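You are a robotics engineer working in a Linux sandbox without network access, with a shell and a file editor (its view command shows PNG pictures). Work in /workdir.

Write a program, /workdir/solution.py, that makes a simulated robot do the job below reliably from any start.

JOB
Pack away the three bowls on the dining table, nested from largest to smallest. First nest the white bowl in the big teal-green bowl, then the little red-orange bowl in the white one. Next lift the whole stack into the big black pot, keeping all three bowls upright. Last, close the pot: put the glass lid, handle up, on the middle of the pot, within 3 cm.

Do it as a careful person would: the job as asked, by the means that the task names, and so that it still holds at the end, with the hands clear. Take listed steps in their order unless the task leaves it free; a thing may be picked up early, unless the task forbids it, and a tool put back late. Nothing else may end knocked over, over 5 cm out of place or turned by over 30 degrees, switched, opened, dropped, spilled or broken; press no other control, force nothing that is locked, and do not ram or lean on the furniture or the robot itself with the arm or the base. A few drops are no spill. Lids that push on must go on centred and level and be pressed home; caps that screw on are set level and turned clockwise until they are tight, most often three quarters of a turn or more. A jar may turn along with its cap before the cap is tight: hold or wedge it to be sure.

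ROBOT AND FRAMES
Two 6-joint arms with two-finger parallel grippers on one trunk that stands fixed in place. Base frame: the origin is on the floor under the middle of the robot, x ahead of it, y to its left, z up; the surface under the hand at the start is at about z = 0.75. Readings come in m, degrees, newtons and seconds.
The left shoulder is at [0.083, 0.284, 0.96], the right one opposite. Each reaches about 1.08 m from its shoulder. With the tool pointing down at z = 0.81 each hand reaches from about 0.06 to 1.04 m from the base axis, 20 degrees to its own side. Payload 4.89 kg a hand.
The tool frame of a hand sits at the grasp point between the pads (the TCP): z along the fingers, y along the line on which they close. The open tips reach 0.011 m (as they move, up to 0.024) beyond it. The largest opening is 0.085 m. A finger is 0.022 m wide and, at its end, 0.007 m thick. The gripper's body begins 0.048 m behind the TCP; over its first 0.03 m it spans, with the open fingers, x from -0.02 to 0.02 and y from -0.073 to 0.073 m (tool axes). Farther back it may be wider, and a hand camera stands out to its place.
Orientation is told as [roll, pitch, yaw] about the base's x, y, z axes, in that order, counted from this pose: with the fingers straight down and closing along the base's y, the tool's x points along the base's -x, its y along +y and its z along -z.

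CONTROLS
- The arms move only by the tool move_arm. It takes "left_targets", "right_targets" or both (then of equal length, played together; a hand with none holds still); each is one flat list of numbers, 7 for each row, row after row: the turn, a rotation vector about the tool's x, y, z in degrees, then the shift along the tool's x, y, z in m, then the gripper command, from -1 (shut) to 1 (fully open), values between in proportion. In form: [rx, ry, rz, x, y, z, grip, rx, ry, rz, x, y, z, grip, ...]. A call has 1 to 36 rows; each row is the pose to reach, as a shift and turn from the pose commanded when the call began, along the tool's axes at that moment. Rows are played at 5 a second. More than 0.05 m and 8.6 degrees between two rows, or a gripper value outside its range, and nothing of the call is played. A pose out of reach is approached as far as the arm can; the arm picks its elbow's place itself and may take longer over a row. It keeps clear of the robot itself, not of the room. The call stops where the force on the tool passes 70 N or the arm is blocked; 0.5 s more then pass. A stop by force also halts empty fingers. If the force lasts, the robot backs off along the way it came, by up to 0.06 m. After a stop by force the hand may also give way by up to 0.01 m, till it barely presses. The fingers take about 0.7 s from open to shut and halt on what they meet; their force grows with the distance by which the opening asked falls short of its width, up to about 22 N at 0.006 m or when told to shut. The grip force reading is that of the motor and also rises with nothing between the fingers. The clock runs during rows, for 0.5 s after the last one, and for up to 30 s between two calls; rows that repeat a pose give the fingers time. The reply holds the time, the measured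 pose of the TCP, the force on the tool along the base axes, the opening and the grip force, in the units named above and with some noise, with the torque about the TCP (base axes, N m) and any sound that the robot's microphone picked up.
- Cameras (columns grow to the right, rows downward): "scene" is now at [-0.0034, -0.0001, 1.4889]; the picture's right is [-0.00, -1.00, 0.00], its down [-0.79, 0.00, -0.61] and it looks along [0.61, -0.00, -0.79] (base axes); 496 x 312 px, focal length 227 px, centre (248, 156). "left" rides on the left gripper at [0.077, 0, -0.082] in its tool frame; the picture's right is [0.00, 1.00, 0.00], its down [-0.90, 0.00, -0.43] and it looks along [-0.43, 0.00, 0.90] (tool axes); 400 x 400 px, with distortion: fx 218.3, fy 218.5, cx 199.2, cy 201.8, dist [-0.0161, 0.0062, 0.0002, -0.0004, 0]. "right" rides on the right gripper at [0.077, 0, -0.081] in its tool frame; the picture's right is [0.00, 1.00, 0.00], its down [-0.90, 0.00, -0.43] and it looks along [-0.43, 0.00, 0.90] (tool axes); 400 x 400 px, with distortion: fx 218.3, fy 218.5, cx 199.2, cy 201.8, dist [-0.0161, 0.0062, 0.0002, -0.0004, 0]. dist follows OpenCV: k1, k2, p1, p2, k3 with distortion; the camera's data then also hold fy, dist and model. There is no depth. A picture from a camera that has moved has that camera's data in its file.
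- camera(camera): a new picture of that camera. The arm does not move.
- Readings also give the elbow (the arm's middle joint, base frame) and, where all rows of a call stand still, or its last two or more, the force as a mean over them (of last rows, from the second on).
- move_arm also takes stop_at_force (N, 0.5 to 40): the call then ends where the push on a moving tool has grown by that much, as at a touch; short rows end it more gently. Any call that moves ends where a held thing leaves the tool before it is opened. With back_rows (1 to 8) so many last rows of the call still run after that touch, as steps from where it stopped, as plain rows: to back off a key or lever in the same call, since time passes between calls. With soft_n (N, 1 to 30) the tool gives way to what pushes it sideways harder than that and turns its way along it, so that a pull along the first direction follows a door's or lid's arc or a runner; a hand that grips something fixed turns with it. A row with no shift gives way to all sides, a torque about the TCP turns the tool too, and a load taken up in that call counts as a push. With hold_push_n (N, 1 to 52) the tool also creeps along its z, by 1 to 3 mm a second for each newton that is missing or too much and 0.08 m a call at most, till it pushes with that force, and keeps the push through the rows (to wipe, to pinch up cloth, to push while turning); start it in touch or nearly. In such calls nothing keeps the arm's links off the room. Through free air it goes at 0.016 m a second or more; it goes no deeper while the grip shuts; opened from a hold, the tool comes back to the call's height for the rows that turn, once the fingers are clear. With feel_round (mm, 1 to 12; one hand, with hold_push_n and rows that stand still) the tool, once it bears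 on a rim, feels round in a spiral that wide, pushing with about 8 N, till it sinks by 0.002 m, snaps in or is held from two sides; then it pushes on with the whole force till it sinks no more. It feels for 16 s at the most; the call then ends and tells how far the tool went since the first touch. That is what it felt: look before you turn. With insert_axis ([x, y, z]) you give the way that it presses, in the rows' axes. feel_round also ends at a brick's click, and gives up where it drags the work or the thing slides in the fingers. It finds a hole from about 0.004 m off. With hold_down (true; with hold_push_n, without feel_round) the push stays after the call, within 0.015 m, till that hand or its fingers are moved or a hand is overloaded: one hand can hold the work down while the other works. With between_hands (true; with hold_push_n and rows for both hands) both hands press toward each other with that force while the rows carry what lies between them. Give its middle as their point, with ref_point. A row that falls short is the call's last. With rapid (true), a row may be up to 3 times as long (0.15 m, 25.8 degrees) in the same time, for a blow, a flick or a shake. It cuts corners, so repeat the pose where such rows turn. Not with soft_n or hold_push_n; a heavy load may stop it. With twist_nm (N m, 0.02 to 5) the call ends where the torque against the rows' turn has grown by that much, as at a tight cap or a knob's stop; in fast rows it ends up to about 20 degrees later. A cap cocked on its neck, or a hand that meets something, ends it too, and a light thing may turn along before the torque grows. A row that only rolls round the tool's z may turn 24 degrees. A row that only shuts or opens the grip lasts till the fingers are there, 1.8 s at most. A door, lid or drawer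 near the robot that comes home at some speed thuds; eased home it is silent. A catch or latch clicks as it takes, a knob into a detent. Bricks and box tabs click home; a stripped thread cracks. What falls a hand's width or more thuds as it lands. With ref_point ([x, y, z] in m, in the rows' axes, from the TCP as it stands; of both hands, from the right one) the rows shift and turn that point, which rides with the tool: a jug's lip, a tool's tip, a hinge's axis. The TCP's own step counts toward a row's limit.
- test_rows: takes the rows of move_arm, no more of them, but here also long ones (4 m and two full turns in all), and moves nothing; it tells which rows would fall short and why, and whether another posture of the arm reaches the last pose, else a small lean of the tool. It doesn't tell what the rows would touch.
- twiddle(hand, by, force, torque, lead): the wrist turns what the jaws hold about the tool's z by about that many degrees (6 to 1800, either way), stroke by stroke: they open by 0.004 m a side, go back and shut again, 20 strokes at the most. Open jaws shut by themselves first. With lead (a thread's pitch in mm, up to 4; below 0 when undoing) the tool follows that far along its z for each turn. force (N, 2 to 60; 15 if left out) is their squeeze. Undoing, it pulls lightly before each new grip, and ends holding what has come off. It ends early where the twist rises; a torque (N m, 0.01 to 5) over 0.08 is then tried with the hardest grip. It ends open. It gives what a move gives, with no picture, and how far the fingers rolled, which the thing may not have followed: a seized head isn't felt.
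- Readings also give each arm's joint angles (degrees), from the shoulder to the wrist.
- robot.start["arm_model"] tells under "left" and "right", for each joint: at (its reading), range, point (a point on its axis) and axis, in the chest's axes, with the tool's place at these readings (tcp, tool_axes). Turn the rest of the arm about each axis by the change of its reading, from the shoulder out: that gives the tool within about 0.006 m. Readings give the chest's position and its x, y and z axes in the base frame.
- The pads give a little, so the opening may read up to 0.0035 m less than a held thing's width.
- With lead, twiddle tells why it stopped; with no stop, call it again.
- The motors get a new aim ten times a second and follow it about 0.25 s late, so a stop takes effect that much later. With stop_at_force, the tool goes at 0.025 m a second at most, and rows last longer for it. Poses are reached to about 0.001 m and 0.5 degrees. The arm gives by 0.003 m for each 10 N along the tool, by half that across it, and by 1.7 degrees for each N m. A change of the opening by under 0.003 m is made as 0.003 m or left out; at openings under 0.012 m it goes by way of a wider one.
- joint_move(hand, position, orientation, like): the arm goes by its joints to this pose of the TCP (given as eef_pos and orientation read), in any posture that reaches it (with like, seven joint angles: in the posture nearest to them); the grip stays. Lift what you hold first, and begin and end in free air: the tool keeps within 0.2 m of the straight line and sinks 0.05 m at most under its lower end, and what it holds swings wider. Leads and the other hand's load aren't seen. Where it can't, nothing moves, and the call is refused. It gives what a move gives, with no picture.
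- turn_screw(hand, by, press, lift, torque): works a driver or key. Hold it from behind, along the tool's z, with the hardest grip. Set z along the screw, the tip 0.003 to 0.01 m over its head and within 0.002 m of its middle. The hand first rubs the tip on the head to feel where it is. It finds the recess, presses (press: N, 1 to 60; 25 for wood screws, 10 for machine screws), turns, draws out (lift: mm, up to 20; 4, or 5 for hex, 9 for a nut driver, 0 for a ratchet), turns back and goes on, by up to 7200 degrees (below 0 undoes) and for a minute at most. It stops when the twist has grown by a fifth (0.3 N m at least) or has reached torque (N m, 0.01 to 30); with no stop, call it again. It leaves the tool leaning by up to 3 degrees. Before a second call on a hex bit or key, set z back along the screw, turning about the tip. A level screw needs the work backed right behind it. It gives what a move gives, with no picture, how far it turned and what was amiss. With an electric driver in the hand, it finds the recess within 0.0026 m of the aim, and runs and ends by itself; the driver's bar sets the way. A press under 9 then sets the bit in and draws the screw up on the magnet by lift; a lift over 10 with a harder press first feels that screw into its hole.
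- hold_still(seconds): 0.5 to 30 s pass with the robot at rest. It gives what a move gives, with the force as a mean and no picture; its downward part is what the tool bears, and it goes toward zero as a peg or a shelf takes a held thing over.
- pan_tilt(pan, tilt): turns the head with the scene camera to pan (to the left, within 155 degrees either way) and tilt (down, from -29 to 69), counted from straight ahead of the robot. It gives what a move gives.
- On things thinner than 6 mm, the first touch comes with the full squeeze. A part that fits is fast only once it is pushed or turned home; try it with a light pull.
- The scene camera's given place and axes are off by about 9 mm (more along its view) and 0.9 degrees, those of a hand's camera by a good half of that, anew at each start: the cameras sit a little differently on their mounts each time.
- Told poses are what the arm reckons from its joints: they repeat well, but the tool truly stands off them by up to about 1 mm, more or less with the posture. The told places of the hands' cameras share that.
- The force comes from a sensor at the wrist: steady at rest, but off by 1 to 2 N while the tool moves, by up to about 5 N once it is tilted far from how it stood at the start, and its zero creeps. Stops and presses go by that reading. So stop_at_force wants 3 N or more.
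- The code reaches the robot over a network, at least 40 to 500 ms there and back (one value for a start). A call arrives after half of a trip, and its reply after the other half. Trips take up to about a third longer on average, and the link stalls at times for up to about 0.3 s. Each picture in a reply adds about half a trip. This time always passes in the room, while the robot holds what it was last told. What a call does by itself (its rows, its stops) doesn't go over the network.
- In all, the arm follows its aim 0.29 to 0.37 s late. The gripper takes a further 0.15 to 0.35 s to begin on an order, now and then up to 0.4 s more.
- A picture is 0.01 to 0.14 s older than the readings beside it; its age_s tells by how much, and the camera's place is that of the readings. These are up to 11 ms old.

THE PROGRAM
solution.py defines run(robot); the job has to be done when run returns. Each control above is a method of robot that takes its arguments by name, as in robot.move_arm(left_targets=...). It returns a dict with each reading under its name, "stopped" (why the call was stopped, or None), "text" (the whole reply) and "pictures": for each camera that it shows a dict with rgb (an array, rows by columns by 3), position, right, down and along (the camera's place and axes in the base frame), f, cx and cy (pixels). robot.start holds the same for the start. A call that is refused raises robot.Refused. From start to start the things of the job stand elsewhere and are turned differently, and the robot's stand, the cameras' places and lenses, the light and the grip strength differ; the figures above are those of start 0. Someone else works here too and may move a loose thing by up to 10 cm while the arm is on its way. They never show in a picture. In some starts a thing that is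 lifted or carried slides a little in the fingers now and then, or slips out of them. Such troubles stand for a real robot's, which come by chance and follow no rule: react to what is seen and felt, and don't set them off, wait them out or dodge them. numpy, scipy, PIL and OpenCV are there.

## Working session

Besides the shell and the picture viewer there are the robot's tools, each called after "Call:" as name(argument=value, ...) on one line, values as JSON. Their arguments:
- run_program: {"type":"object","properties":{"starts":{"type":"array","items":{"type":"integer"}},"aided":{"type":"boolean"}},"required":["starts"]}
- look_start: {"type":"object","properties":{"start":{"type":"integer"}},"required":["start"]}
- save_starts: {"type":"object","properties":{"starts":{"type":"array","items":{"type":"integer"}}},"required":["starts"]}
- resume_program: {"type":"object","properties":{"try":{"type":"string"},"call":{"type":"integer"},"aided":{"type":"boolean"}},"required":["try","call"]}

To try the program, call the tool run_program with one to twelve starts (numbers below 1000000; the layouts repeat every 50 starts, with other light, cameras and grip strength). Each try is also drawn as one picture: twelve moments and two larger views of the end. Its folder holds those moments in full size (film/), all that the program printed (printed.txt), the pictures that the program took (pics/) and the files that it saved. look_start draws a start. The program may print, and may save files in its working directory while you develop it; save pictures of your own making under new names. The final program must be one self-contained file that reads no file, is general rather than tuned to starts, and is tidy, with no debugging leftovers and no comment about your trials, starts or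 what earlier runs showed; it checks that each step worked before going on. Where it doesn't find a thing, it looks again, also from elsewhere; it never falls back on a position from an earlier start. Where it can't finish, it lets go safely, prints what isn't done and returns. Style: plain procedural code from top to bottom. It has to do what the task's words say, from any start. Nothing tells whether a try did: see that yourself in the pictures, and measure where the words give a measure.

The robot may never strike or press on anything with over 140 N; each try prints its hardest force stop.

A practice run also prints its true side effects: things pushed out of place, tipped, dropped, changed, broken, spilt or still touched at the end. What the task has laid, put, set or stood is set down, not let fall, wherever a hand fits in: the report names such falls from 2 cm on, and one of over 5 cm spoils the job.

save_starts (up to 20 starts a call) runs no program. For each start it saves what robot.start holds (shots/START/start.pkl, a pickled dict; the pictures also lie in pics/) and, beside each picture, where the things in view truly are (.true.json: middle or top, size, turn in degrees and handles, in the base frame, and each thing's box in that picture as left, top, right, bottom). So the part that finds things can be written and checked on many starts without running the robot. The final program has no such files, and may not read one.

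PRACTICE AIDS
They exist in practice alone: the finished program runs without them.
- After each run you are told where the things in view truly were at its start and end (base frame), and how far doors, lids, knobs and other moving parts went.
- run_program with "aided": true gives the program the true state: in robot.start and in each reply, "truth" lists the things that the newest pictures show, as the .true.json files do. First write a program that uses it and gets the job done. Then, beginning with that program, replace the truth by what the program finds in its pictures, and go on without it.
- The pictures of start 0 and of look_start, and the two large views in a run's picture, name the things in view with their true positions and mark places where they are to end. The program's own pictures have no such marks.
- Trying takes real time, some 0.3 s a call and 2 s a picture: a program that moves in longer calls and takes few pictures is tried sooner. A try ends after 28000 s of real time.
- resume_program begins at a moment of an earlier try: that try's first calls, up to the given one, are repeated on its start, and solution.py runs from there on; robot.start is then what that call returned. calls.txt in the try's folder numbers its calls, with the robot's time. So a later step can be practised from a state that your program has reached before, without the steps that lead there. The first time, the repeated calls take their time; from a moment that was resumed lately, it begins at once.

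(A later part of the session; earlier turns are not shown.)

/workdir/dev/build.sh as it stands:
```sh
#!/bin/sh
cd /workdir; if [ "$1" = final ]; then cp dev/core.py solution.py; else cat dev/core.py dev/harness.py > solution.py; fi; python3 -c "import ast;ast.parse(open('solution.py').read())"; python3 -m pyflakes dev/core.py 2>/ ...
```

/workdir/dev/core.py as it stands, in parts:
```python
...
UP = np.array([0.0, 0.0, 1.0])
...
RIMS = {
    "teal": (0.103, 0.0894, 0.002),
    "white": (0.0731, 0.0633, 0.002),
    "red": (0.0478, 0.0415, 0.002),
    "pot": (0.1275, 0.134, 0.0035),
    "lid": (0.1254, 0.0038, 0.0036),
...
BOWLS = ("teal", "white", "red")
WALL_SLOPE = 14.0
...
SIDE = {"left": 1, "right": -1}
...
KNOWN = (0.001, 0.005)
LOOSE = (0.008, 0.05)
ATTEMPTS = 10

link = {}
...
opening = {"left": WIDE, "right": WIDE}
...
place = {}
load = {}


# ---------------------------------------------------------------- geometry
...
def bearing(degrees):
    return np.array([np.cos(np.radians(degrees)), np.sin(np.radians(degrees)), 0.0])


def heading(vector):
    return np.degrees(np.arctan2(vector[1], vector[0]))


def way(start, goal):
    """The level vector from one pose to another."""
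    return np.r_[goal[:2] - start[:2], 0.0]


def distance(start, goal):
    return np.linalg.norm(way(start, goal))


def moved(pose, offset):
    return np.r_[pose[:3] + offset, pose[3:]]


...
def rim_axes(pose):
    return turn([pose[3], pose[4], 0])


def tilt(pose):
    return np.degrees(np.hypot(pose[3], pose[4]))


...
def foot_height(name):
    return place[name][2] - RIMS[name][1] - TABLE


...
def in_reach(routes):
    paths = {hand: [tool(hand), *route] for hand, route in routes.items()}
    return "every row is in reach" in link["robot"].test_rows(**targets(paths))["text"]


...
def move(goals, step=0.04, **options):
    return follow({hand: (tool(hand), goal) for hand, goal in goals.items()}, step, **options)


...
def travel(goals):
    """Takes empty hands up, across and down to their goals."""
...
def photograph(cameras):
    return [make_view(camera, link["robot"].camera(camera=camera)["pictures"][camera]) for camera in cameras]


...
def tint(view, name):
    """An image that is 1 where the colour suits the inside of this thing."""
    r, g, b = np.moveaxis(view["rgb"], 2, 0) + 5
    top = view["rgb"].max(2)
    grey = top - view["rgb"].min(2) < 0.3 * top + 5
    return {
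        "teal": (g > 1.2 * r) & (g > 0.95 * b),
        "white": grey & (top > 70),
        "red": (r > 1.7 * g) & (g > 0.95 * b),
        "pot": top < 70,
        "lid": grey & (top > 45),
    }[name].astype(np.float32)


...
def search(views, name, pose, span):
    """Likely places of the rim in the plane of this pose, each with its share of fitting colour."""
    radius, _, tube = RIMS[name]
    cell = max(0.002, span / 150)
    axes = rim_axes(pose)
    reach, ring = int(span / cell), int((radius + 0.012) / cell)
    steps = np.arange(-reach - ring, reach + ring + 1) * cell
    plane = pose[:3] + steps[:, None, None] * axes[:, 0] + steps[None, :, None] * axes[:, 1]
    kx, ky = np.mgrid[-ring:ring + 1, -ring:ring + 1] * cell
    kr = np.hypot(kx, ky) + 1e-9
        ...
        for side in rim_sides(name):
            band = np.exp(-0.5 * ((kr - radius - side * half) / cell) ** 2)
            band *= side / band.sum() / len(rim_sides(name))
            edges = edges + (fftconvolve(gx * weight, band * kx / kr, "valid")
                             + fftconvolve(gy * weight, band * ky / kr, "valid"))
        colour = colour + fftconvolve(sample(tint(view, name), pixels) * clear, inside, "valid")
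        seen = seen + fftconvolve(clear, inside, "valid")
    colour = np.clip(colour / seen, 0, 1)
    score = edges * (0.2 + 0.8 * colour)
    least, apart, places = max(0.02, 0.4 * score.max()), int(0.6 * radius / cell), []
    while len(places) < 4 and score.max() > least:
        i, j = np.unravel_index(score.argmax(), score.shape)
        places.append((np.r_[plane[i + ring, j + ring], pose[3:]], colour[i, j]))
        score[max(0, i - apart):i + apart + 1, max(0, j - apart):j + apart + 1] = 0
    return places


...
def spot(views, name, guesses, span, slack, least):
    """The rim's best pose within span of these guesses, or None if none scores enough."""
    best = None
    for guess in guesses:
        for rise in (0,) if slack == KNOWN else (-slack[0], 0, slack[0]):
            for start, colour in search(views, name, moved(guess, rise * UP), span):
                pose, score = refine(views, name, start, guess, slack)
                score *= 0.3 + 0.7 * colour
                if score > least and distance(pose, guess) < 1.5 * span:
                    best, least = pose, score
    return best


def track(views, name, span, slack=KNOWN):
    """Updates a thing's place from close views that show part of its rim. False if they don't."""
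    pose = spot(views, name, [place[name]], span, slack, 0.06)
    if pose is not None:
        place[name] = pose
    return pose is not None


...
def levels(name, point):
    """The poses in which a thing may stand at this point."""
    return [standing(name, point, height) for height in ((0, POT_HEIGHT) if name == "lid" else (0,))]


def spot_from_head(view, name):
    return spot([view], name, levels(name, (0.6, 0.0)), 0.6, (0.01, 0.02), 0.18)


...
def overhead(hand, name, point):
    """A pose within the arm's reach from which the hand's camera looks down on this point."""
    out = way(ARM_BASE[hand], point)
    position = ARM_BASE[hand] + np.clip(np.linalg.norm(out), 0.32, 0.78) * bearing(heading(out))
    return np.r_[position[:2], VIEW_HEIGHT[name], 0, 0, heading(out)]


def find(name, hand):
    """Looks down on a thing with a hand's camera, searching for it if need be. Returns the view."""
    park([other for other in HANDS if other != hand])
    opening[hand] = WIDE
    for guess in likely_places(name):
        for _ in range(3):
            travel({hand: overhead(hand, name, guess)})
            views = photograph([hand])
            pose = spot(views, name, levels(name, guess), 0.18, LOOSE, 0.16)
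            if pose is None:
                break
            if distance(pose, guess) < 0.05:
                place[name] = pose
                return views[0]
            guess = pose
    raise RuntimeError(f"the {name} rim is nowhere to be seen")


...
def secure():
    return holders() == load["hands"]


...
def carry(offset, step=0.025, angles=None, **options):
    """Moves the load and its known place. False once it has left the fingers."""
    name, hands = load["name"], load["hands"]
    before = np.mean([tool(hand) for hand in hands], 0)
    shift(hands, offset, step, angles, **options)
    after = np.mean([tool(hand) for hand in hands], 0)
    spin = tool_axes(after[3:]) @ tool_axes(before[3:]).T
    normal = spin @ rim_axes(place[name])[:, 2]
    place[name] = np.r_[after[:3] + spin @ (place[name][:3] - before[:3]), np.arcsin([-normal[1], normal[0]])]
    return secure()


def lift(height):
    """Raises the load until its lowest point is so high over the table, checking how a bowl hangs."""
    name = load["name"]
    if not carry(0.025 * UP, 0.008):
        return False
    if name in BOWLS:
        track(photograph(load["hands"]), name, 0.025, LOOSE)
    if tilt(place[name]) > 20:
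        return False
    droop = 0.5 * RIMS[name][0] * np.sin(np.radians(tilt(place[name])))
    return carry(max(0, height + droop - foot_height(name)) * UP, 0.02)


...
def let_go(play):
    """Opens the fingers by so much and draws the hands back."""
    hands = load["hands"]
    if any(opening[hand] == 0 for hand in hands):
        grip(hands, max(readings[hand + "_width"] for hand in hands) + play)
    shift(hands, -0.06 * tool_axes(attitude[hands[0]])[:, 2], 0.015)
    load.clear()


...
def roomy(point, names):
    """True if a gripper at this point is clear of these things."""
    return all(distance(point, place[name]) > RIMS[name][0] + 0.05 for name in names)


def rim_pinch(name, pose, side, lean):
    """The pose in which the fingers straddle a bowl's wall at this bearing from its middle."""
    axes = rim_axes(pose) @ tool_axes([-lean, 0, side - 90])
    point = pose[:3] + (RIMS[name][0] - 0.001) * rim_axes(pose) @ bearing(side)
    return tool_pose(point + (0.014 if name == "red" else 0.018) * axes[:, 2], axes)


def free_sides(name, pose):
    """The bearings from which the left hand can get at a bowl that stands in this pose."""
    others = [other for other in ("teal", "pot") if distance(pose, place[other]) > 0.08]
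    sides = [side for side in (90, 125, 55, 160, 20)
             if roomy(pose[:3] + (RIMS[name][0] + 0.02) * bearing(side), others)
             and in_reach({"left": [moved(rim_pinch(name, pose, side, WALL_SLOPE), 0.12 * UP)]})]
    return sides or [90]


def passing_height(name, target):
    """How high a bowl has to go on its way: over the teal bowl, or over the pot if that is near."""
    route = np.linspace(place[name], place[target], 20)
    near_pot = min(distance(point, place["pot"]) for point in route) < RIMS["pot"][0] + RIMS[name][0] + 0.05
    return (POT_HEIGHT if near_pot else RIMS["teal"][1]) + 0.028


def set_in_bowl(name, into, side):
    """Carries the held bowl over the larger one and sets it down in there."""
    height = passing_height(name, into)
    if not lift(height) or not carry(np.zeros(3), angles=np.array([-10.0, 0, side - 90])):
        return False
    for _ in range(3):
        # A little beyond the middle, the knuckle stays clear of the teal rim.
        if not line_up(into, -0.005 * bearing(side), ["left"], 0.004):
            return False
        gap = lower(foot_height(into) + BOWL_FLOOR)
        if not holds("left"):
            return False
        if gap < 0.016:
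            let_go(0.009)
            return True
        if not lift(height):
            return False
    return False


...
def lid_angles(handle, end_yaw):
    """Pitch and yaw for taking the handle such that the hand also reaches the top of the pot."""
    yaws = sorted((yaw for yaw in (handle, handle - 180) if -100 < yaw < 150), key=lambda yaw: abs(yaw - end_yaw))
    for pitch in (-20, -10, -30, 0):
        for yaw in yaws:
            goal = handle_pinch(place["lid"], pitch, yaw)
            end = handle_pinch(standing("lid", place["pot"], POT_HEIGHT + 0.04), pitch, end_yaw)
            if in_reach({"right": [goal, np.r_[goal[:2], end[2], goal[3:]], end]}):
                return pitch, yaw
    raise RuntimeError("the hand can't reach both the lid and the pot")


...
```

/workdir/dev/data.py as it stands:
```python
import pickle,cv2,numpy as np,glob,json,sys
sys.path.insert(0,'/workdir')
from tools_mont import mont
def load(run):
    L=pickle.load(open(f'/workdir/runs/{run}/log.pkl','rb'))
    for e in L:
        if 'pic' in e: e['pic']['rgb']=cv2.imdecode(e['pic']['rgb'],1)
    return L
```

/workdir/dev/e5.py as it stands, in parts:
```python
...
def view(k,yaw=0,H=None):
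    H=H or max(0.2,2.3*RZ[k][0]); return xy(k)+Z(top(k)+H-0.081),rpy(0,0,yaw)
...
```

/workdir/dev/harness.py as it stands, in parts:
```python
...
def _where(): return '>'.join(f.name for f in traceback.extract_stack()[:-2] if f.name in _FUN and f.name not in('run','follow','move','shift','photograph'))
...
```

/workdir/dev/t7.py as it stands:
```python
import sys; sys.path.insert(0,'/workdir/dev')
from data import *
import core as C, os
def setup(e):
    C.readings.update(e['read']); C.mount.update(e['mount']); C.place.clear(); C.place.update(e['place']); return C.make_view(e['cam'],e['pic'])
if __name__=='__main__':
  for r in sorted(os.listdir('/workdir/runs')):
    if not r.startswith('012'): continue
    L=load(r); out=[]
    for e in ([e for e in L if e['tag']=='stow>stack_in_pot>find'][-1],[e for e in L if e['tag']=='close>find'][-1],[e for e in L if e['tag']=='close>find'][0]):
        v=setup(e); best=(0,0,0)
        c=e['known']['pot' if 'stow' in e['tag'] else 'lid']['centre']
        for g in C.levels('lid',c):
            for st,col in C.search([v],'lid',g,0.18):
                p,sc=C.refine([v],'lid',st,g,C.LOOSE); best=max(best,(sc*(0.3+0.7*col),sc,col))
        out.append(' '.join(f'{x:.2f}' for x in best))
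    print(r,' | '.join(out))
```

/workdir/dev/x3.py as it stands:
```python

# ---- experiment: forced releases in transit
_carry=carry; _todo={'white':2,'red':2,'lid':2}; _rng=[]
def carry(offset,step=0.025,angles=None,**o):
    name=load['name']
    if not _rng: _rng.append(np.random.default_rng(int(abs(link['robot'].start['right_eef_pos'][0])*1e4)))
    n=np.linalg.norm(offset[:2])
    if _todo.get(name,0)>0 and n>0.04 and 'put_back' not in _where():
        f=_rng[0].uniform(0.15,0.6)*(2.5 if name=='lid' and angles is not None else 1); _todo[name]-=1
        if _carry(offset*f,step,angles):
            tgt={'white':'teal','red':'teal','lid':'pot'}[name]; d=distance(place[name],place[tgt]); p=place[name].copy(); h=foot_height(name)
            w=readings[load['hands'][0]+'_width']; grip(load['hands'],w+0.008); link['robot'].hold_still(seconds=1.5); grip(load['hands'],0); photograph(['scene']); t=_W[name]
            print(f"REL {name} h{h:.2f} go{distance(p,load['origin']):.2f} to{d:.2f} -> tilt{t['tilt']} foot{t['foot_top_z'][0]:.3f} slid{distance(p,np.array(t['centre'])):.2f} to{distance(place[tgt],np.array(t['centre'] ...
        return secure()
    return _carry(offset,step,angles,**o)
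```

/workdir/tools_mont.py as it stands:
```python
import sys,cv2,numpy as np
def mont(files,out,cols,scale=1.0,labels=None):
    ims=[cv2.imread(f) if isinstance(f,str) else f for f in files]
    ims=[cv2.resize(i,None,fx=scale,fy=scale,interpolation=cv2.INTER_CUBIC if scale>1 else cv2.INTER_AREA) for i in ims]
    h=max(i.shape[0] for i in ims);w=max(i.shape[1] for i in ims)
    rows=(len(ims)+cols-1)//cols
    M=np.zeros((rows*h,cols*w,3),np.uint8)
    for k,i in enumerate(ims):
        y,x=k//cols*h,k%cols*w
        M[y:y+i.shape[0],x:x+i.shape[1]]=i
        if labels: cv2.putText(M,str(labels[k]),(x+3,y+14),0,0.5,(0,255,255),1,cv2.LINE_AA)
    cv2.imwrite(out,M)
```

View /workdir/v/a.png

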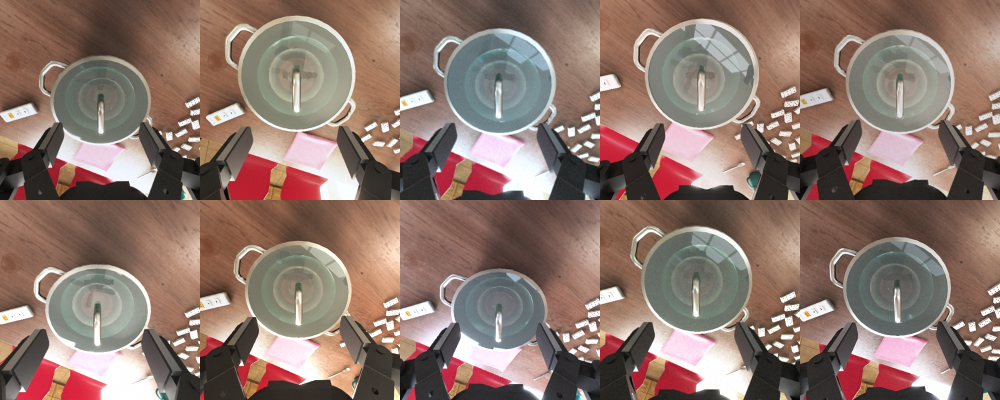

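```bash
cd /workdir; cp dev/core.py dev/core_v2.py; python3 - <<'EOF'
s=open('dev/core.py').read()
def rep(a,b):
    global s
    assert s.count(a)==1,(s.count(a),a)
    s=s.replace(a,b)
rep('''LOOSE = (0.008, 0.05)
''','''LOOSE = (0.008, 0.05)
FREE = (0.012, 0.2)
''')
rep('''load = {}
''','''load = {}
fallen = set()
''')
rep('''    grey = top - view["rgb"].min(2) < 0.3 * top + 5
''','''    spread = top - view["rgb"].min(2) - 5
''')
rep('''        "white": grey & (top > 70),''','''        "white": (spread < 0.3 * top) & (top > 70),''')
rep('''        "lid": grey & (top > 45),''','''        "lid": (spread < 0.36 * top) & (top > 45),''')
rep('''    """Likely places of the rim in the plane of this pose, each with its share of fitting colour."""''',
'''    """Likely places of the rim in the plane of this pose: a score, the pose and its share of fitting colour."""''')
rep('''    score = edges * (0.2 + 0.8 * colour)
''','''    score = edges * (0.2 + 0.8 * colour)
    if name == "lid":
        # Only the grey glass tells the lid from the open pot.
        score *= colour > 0.7
''')
rep('''        places.append((np.r_[plane[i + ring, j + ring], pose[3:]], colour[i, j]))''',
'''        places.append((score[i, j], np.r_[plane[i + ring, j + ring], pose[3:]], colour[i, j]))''')
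rep('''    best = None
    for guess in guesses:
        for rise in (0,) if slack == KNOWN else (-slack[0], 0, slack[0]):
            for start, colour in search(views, name, moved(guess, rise * UP), span):
                pose, score = refine(views, name, start, guess, slack)
                score *= 0.3 + 0.7 * colour
                if score > least and distance(pose, guess) < 1.5 * span:
                    best, least = pose, score
    return best
''','''    rises = (0,) if slack == KNOWN else (-slack[0], 0, slack[0])
    places = [(*found, guess) for guess in guesses for rise in rises
              for found in search(views, name, moved(guess, rise * UP), span)]
    best = None
    for _, start, colour, guess in sorted(places, key=lambda found: -found[0])[:16]:
        pose, score = refine(views, name, start, guess, slack)
        score *= 0.3 + 0.7 * colour
        if score > least and distance(pose, guess) < 1.5 * span:
            best, least = pose, score
    return best
''')
rep('''def spot_from_head(view, name):''','''def resting_poses(name, point):
    """The poses, upright or leaning on something, in which a fallen thing may lie at this point."""
    poses = levels(name, point)
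    for lean in (0.3, 0.6):
        height = poses[0][2] + RIMS[name][0] * (np.sin(lean) if name == "lid" else 0.13)
        poses += [np.r_[point[:2], height, lean * bearing(angle)[:2]] for angle in range(0, 360, 45)]
    return poses


def spot_fallen(views, name, point):
    """The pose of a thing that may lean in any direction, from two views."""
    rough = [found for pose in resting_poses(name, point) for found in search(views[:1], name, pose, 0.16)]
    points = []
    for _, pose, _ in sorted(rough, key=lambda found: -found[0]):
        if len(points) < 3 and all(distance(pose, other) > 0.03 for other in points):
            points.append(pose)
    return spot(views, name, [pose for other in points for pose in resting_poses(name, other)], 0.03, FREE, 0.18)


def spot_from_head(view, name):''')
open('dev/core.py','w').write(s)
EOF
cat > dev/t9.py <<'EOF'
import sys,time; sys.path.insert(0,'/workdir/dev')
from t7 import *
from multiprocessing import Pool
_r=C.refine; SC=[]
def refine(*a):
    r=_r(*a); SC.append(r); return r
C.refine=refine
def job(r):
    L=load(r); out=[]; seen=set()
    for i,e in enumerate(L):
        for k,cam in (('white','left'),('lid','right'),('red','left')):
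            t=e['known'][k]; key=(k,round(t['centre'][0],2),round(t['centre'][1],2))
            if e['cam']==cam and e['tag'] in('nest>find','close>find') and k in e['truth'] and key not in seen and np.linalg.norm(np.array(e['pic']['position'][:2])-t['centre'][:2])<0.17 and i>15 and t['foot_top_z'][0]<0.752:
                seen.add(key); V=[setup(e)]
                for f in sorted(L,key=lambda f:abs(f['n']-e['n'])):
                    d=np.linalg.norm(np.array(f['pic']['position'])-e['pic']['position'])
                    if f['cam']==cam and 0.04<d<0.3 and f['known'][k]['centre']==t['centre'] and k in f['truth'] and not f['load']: V.append(setup(f)); break
                g=np.array(t['centre'][:2])+np.random.default_rng(i).uniform(-.05,.05,2); t0=time.process_time(); SC.clear(); p=C.spot_fallen(V,k,g)
                s=f"{r[9:]} {i} {k} true {t['tilt']} n{len(V)} cpu {time.process_time()-t0:.0f} "
                if p is None: s+='NONE'
                else:
                    n=C.rim_axes(p)[:,2]; c=p[:3]+n*{'white':-.0307,'red':-.0198,'lid':.029}[k]
                    s+=f"geo {[x[1] for x in SC if x[0] is p][0]:.2f} tilt {C.tilt(p):.1f} dir {C.heading(n):.0f} err {np.round((c-t['centre'])*1000)}"
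                out.append(s)
    return '\n'.join(out)
if __name__=='__main__':
    with Pool(6) as P: print('\n'.join(P.map(job,[f'013_start{k}' for k in range(56,62)])))
EOF
nproc; OMP_NUM_THREADS=1 OPENBLAS_NUM_THREADS=1 python3 dev/t9.py
```

```text
2
56 17 white true 0 n2 cpu 11 geo 0.43 tilt 0.5 dir 31 err [-0.  0.  0.]
56 24 white true 0 n2 cpu 11 geo 0.49 tilt 0.6 dir -81 err [ 0.  0. -0.]
56 30 white true 16 n2 cpu 11 geo 0.48 tilt 16.1 dir 102 err [ 0.  1. -0.]
57 18 white true 0 n2 cpu 11 geo 0.48 tilt 27.1 dir 154 err [ 3. -0.  1.]
57 25 red true 2 n2 cpu 11 geo 0.38 tilt 2.4 dir -46 err [ 1. -1.  1.]
57 31 red true 0 n2 cpu 5 geo 0.40 tilt 3.1 dir 56 err [-1. -1.  1.]
57 37 red true 0 n2 cpu 5 geo 0.38 tilt 1.6 dir 17 err [-0. -1. -0.]
57 57 lid true 0 n2 cpu 17 geo 0.45 tilt 0.6 dir -72 err [5. 5. 3.]
57 60 lid true 32 n2 cpu 16 geo 0.43 tilt 32.3 dir -122 err [-1. -0. -1.]
58 18 white true 0 n2 cpu 11 geo 0.49 tilt 40.0 dir 150 err [ 6. -3.  2.]
58 24 white true 19 n2 cpu 11 geo 0.48 tilt 18.7 dir 92 err [ 2. -1.  0.]
58 48 white true 0 n2 cpu 11 geo 0.49 tilt 0.8 dir -97 err [2. 0. 1.]
58 55 red true 2 n2 cpu 7 geo 0.39 tilt 2.3 dir -28 err [ 0. -0.  2.]
58 61 red true 0 n2 cpu 8 geo 0.42 tilt 0.8 dir 0 err [ 0. -1.  1.]
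58 67 red true 0 n2 cpu 10 geo 0.34 tilt 0.1 dir -152 err [ 2. -0.  0.]
58 88 lid true 0 n2 cpu 17 geo 0.46 tilt 0.6 dir 54 err [8. 5. 2.]
58 91 lid true 0 n2 cpu 15 geo 0.41 tilt 0.5 dir -9 err [ 0. -0.  1.]
58 95 lid true 40 n2 cpu 17 geo 0.38 tilt 39.7 dir -136 err [-0.  1. -0.]
59 18 white true 0 n2 cpu 11 geo 0.48 tilt 0.5 dir -40 err [ 0. -0.  0.]
59 24 white true 32 n2 cpu 11 geo 0.49 tilt 32.3 dir 101 err [ 0. -0.  1.]
59 33 red true 2 n2 cpu 5 geo 0.38 tilt 14.9 dir 4 err [-3. -2.  3.]
60 18 white true 15 n2 cpu 11 geo 0.49 tilt 15.1 dir 103 err [-0.  2.  1.]
60 42 red true 2 n2 cpu 5 geo 0.34 tilt 4.3 dir -56 err [-2.  2.  2.]
60 48 red true 0 n2 cpu 8 geo 0.37 tilt 2.2 dir 14 err [-3.  2.  1.]
60 54 red true 0 n2 cpu 8 geo 0.29 tilt 5.8 dir 38 err [-0.  3.  1.]
60 74 lid true 0 n2 cpu 16 geo 0.45 tilt 0.5 dir 68 err [ 1. -3. -1.]
60 77 lid true 31 n2 cpu 17 geo 0.33 tilt 31.0 dir -105 err [ 1. -0. -1.]
61 18 white true 0 n2 cpu 12 geo 0.50 tilt 0.3 dir -91 err [-0. -2. -1.]
61 24 white true 17 n2 cpu 11 geo 0.48 tilt 17.0 dir 84 err [-0. -2. -0.]
61 61 red true 2 n2 cpu 10 geo 0.40 tilt 1.5 dir -24 err [-1. -2.  1.]
61 67 red true 0 n2 cpu 8 geo 0.36 tilt 8.0 dir 41 err [-0. -2.  0.]
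61 73 red true 0 n2 cpu 5 geo 0.29 tilt 0.6 dir -0 err [-1. -2.  0.]
61 94 lid true 0 n2 cpu 16 geo 0.47 tilt 0.9 dir 19 err [-0.  2. -5.]
61 97 lid true 0 n1 cpu 9 geo 0.47 tilt 0.9 dir 33 err [-1.  0. -0.]
61 100 lid true 0 n2 cpu 17 geo 0.44 tilt 0.7 dir -20 err [-1. -1. -0.]
```

```bash
cd /workdir; grep -n "spot red\|TRUE red\|STOP\|take>grip" runs/013_start57/log.txt | sed -n 3,32p | cut -c1-200; python3 - <<'EOF'
import sys; sys.path.insert(0,'/workdir/dev')
from data import *
L=load('013_start57'); E=[(i,e) for i,e in enumerate(L) if 25<=i<=39 and e['cam']=='left' and 'nested' not in e['tag']]
mont([e['pic']['rgb'][...,::-1].copy() for i,e in E],'/workdir/v/a.png',6,0.55,[f"{i} {e['tag'][-12:]}" for i,e in E])
EOF
```

```text
87:#78 t=97.4 nest>take>grip left p=[0.3953, 0.2037, 0.8208] o=[-14.0, 0.0, 0.1] F=[-0.6, -1.9, 1.4] T=[-0.21, -0.08, -0.01] w=0.0036 
109:      spot red left span 0.04 geo 0.05 cpu 0.5 NONE
112:      spot red left span 0.18 geo 0.38 cpu 0.2 [0.6116 0.2685 0.7913] tilt 1.0 ERR [1.6 -1.5] dz 0.8 truetilt 2
116:      spot red left span 0.12 geo 0.41 cpu 0.1 [0.6119 0.2687 0.7908] tilt 1.0 ERR [1.9 -1.3] dz 0.3 truetilt 2
119:      spot red left span 0.006 geo 0.36 cpu 0.1 [0.6125 0.2685 0.7911] tilt 1.1 ERR [2.5 -1.5] dz 0.6 truetilt 2
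120:#112 t=132.6 nest>take>grip left p=[0.6121, 0.3177, 0.8021] o=[-13.7, 0.5, 0.0] F=[-0.7, -2.2, 2.3] T=[-0.16, -0.09, -0.05] w=0.0065 
122:      TRUE red [0.612, 0.27, 0.795] yaw 92.0 tilt 4 [0.769, 0.821]
124:      spot red left span 0.025 geo 0.33 cpu 0.2 [0.6142 0.2687 0.8132] tilt 3.1 ERR [2.2 -1.3] dz 2.7 truetilt 4
130:      TRUE red [0.584, 0.245, 0.772] yaw 93.0 tilt 0 [0.75, 0.793]
138:      spot red left span 0.04 geo 0.03 cpu 0.5 NONE
141:      spot red left span 0.18 geo 0.40 cpu 0.2 [0.5837 0.2440 0.7914] tilt 0.9 ERR [-0.3 -1.0] dz -0.1 truetilt 0
145:      spot red left span 0.12 geo 0.38 cpu 0.1 [0.5847 0.2441 0.7908] tilt 0.8 ERR [0.7 -0.9] dz -0.7 truetilt 0
148:      spot red left span 0.006 geo 0.27 cpu 0.1 [0.5853 0.2442 0.7905] tilt 0.8 ERR [1.3 -0.8] dz -1.0 truetilt 0
149:#144 t=166.6 nest>take>grip left p=[0.584, 0.2938, 0.8002] o=[-15.4, 0.7, -0.3] F=[-0.6, -1.5, 1.5] T=[-0.07, -0.07, 0.02] w=0.0065 
151:      TRUE red [0.583, 0.246, 0.795] yaw 92.0 tilt 2 [0.771, 0.818]
153:      spot red left span 0.025 geo 0.06 cpu 0.3 NONE
159:      TRUE red [0.508, 0.111, 0.772] yaw 94.0 tilt 0 [0.75, 0.793]
168:      spot red left span 0.04 geo 0.05 cpu 0.5 NONE
171:      spot red left span 0.18 geo 0.38 cpu 0.2 [0.5083 0.1103 0.7911] tilt 0.8 ERR [0.3 -0.7] dz -0.4 truetilt 0
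175:      spot red left span 0.12 geo 0.38 cpu 0.1 [0.5089 0.1100 0.7904] tilt 0.7 ERR [0.9 -1.0] dz -1.1 truetilt 0
178:      spot red left span 0.006 geo 0.36 cpu 0.1 [0.5100 0.1102 0.7902] tilt 0.7 ERR [2.0 -0.8] dz -1.3 truetilt 0
179:#177 t=202.8 nest>take>grip left p=[0.5087, 0.159, 0.8002] o=[-15.0, -0.1, 0.2] F=[-0.9, -1.7, 1.6] T=[-0.15, -0.03, -0.07] w=0.0059 
181:      TRUE red [0.508, 0.112, 0.795] yaw 95.0 tilt 2 [0.771, 0.819]
183:      spot red left span 0.025 geo 0.30 cpu 0.2 [0.5104 0.1110 0.8125] tilt 0.7 ERR [2.4 -1.0] dz 0.0 truetilt 2
187:      TRUE red [0.438, -0.049, 0.888] yaw 95.0 tilt 7 [0.86, 0.915]
189:      spot red left span 0.025 geo 0.33 cpu 0.2 [0.4394 -0.0514 0.9060] tilt 5.6 ERR [1.4 -2.4] dz 4.5 truetilt 7
192:#186 t=219.7 nest>set_in_bowl>lower>carry>carry left p=[0.4382, -0.0052, 0.8203] o=[-10.4, 0.1, 0.4] F=[0.1, -1.3, 0.6] T=[-0.1, -0.02, -0.01] w=0.0052 STOP stopped in row 4 (left hand): the force
197:      TRUE red [0.438, -0.05, 0.785] yaw 101.0 tilt 0 [0.764, 0.807]
201:      spot red left span 0.04 geo 0.43 cpu 0.2 [0.4388 -0.0503 0.8048] tilt 1.1 ERR [0.8 -0.3] dz -0.7 truetilt 0
210:      spot red left span 0.04 geo 0.46 cpu 0.2 [0.4389 -0.0504 0.8044] tilt 1.2 ERR [0.9 -0.4] dz -1.1 truetilt 0
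```

View /workdir/v/a.png

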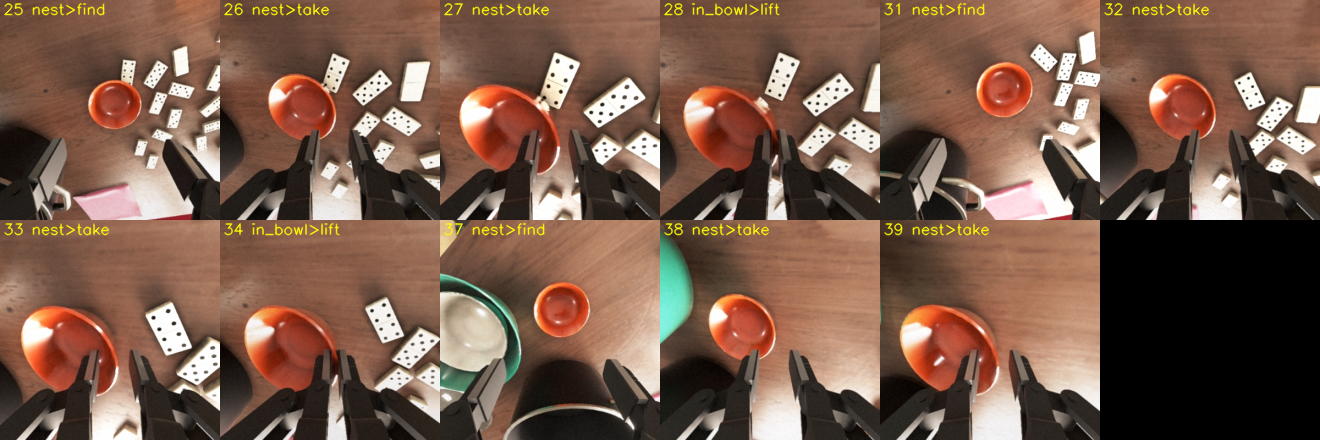

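```bash
cd /workdir; python3 - <<'EOF'
s=open('dev/core.py').read()
def rep(a,b):
    global s
    assert s.count(a)==1,(s.count(a),a)
    s=s.replace(a,b)
rep('''def find(name, hand):
''','''def look_down(name, hand, point):
    """A thing's pose, or None, as a hand's camera sees it from over this point, and the view."""
    above = overhead(hand, name, point)
    travel({hand: above})
    view = photograph([hand])[0]
    if name not in fallen:
        return spot([view], name, levels(name, point), 0.18, LOOSE, 0.16), view
    move({hand: moved(above, 0.08 * SIDE[hand] * bearing(above[5] + 90) + 0.03 * UP)})
    return spot_fallen([view, *photograph([hand])], name, point), view


def find(name, hand):
''')
rep('''            travel({hand: overhead(hand, name, guess)})
            views = photograph([hand])
            pose = spot(views, name, levels(name, guess), 0.18, LOOSE, 0.16)
            if pose is None:
                break
            if distance(pose, guess) < 0.05:
                place[name] = pose
                return views[0]
''','''            pose, view = look_down(name, hand, guess)
            if pose is None:
                break
            if distance(pose, guess) < 0.05:
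                place[name] = pose
                return view
''')
rep('''def lift(height):
    """Raises the load until its lowest point is so high over the table, checking how a bowl hangs."""
    name = load["name"]
    if not carry(0.025 * UP, 0.008):
        return False
    if name in BOWLS:
        track(photograph(load["hands"]), name, 0.025, LOOSE)
    if tilt(place[name]) > 20:
        return False
    droop = 0.5 * RIMS[name][0] * np.sin(np.radians(tilt(place[name])))
    return carry(max(0, height + droop - foot_height(name)) * UP, 0.02)
''','''def lift(height, onward=0):
    """Raises the load, and moves it onward, until its lowest point is so high over the table."""
    name = load["name"]
    if not carry(0.025 * rim_axes(place[name])[:, 2], 0.008):
        return False
    if name in BOWLS:
        track(photograph(load["hands"]), name, 0.025, LOOSE)
    droop = (0.5 if name in BOWLS else 1) * RIMS[name][0] * np.sin(np.radians(tilt(place[name])))
    return carry(max(0, height + droop - foot_height(name)) * UP + onward, 0.02)
''')
rep('''    hands = load["hands"]
    if any(opening[hand] == 0 for hand in hands):
''','''    name, hands = load["name"], load["hands"]
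    if any(opening[hand] == 0 for hand in hands):
        fallen.discard(name)
        if not secure() or tilt(place[name]) > 12:
            fallen.update(BOWLS if name == "teal" else [name])
''')
rep('''    """The bearings from which the left hand can get at a bowl that stands in this pose."""
    others = [other for other in ("teal", "pot") if distance(pose, place[other]) > 0.08]
    sides = [side for side in (90, 125, 55, 160, 20)
             if roomy(pose[:3] + (RIMS[name][0] + 0.02) * bearing(side), others)
             and in_reach({"left": [moved(rim_pinch(name, pose, side, WALL_SLOPE), 0.12 * UP)]})]
    return sides or [90]
''','''    """The bearings from which the left hand can get at a bowl, those with a fairly upright hand first."""
    others = [other for other in ("teal", "pot") if distance(pose, place[other]) > 0.08]
    pinches = {side: rim_pinch(name, pose, side, WALL_SLOPE) for side in (90, 125, 55, 160, 20)}
    sides = [side for side, pinch in pinches.items()
             if roomy(pose[:3] + (RIMS[name][0] + 0.02) * bearing(side), others)
             and in_reach({"left": [moved(pinch, 0.12 * UP), pinch]})]
    return sorted(sides, key=lambda side: max(25, np.hypot(*pinches[side][3:5]))) or [90]
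''')
rep('''def set_in_bowl(name, into, side):
    """Carries the held bowl over the larger one and sets it down in there."""
    height = passing_height(name, into)
    if not lift(height) or not''','''def open_stretch(name, target):
    """The first part of a bowl's way, as far as it keeps well clear of the other things."""
    step, stretch = 0.01 * bearing(heading(way(place[name], place[target]))), np.zeros(3)
    for _ in range(12):
        ahead = moved(place[name], stretch + step)
        if all(distance(ahead, place[other]) > RIMS[name][0] + RIMS[other][0] + 0.06
               for other in place if other != name):
            stretch = stretch + step
    return stretch


def set_in_bowl(name, into, side):
    """Carries the held bowl over the larger one and sets it down in there."""
    height = passing_height(name, into)
    if not lift(height, open_stretch(name, into)):
        return False
    if not''')
rep('''    for pitch in (-20, -10, -30, 0):''','''    for pitch in (-20, -10, -30, 0, 10, 20):''')
open('dev/core.py','w').write(s)
x=open('dev/x3.py').read()
x=x.replace("_todo={'white':2,'red':2,'lid':2}","_todo={'white':2,'red':1,'lid':2}")
x=x.replace("if _todo.get(name,0)>0 and n>0.04 and 'put_back' not in _where():","if _todo.get(name,0)>0 and n>0.04 and 'put_back' not in _where() and (name=='red' or 'lift' not in _where()):")
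x=x.replace("f=_rng[0].uniform(0.15,0.6)*(2.5 if name=='lid' and angles is not None else 1); _todo[name]-=1",
 "_todo[name]-=1; tg={'white':'teal','lid':'pot'}.get(name); f=_rng[0].uniform(0.3,0.9) if name=='red' else (distance(place[name],place[tg])-(_rng[0].uniform(0.09,0.15) if name=='white' else _rng[0].uniform(0.10,0.25)))/n")
open('dev/x3.py','w').write(x)
EOF
cat dev/core.py dev/harness.py dev/x3.py > solution.py; python3 -c "import ast;ast.parse(open('solution.py').read())"; grep -n -A4 "def set_in_bowl" dev/core.py | head; sed -n '/def set_in_bowl/,/def nest/p' dev/core.py
```

```text
729:def set_in_bowl(name, into, side):
730-    """Carries the held bowl over the larger one and sets it down in there."""
731-    height = passing_height(name, into)
732-    if not lift(height, open_stretch(name, into)):
733-        return False
def set_in_bowl(name, into, side):
    """Carries the held bowl over the larger one and sets it down in there."""
    height = passing_height(name, into)
    if not lift(height, open_stretch(name, into)):
        return False
    if not carry(np.zeros(3), angles=np.array([-10.0, 0, side - 90])):
        return False
    for _ in range(3):
        # A little beyond the middle, the knuckle stays clear of the teal rim.
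        if not line_up(into, -0.005 * bearing(side), ["left"], 0.004):
            return False
        gap = lower(foot_height(into) + BOWL_FLOOR)
        if not holds("left"):
            return False
        if gap < 0.016:
            let_go(0.009)
            return True
        if not lift(height):
            return False
    return False


def nest(name, into):
```

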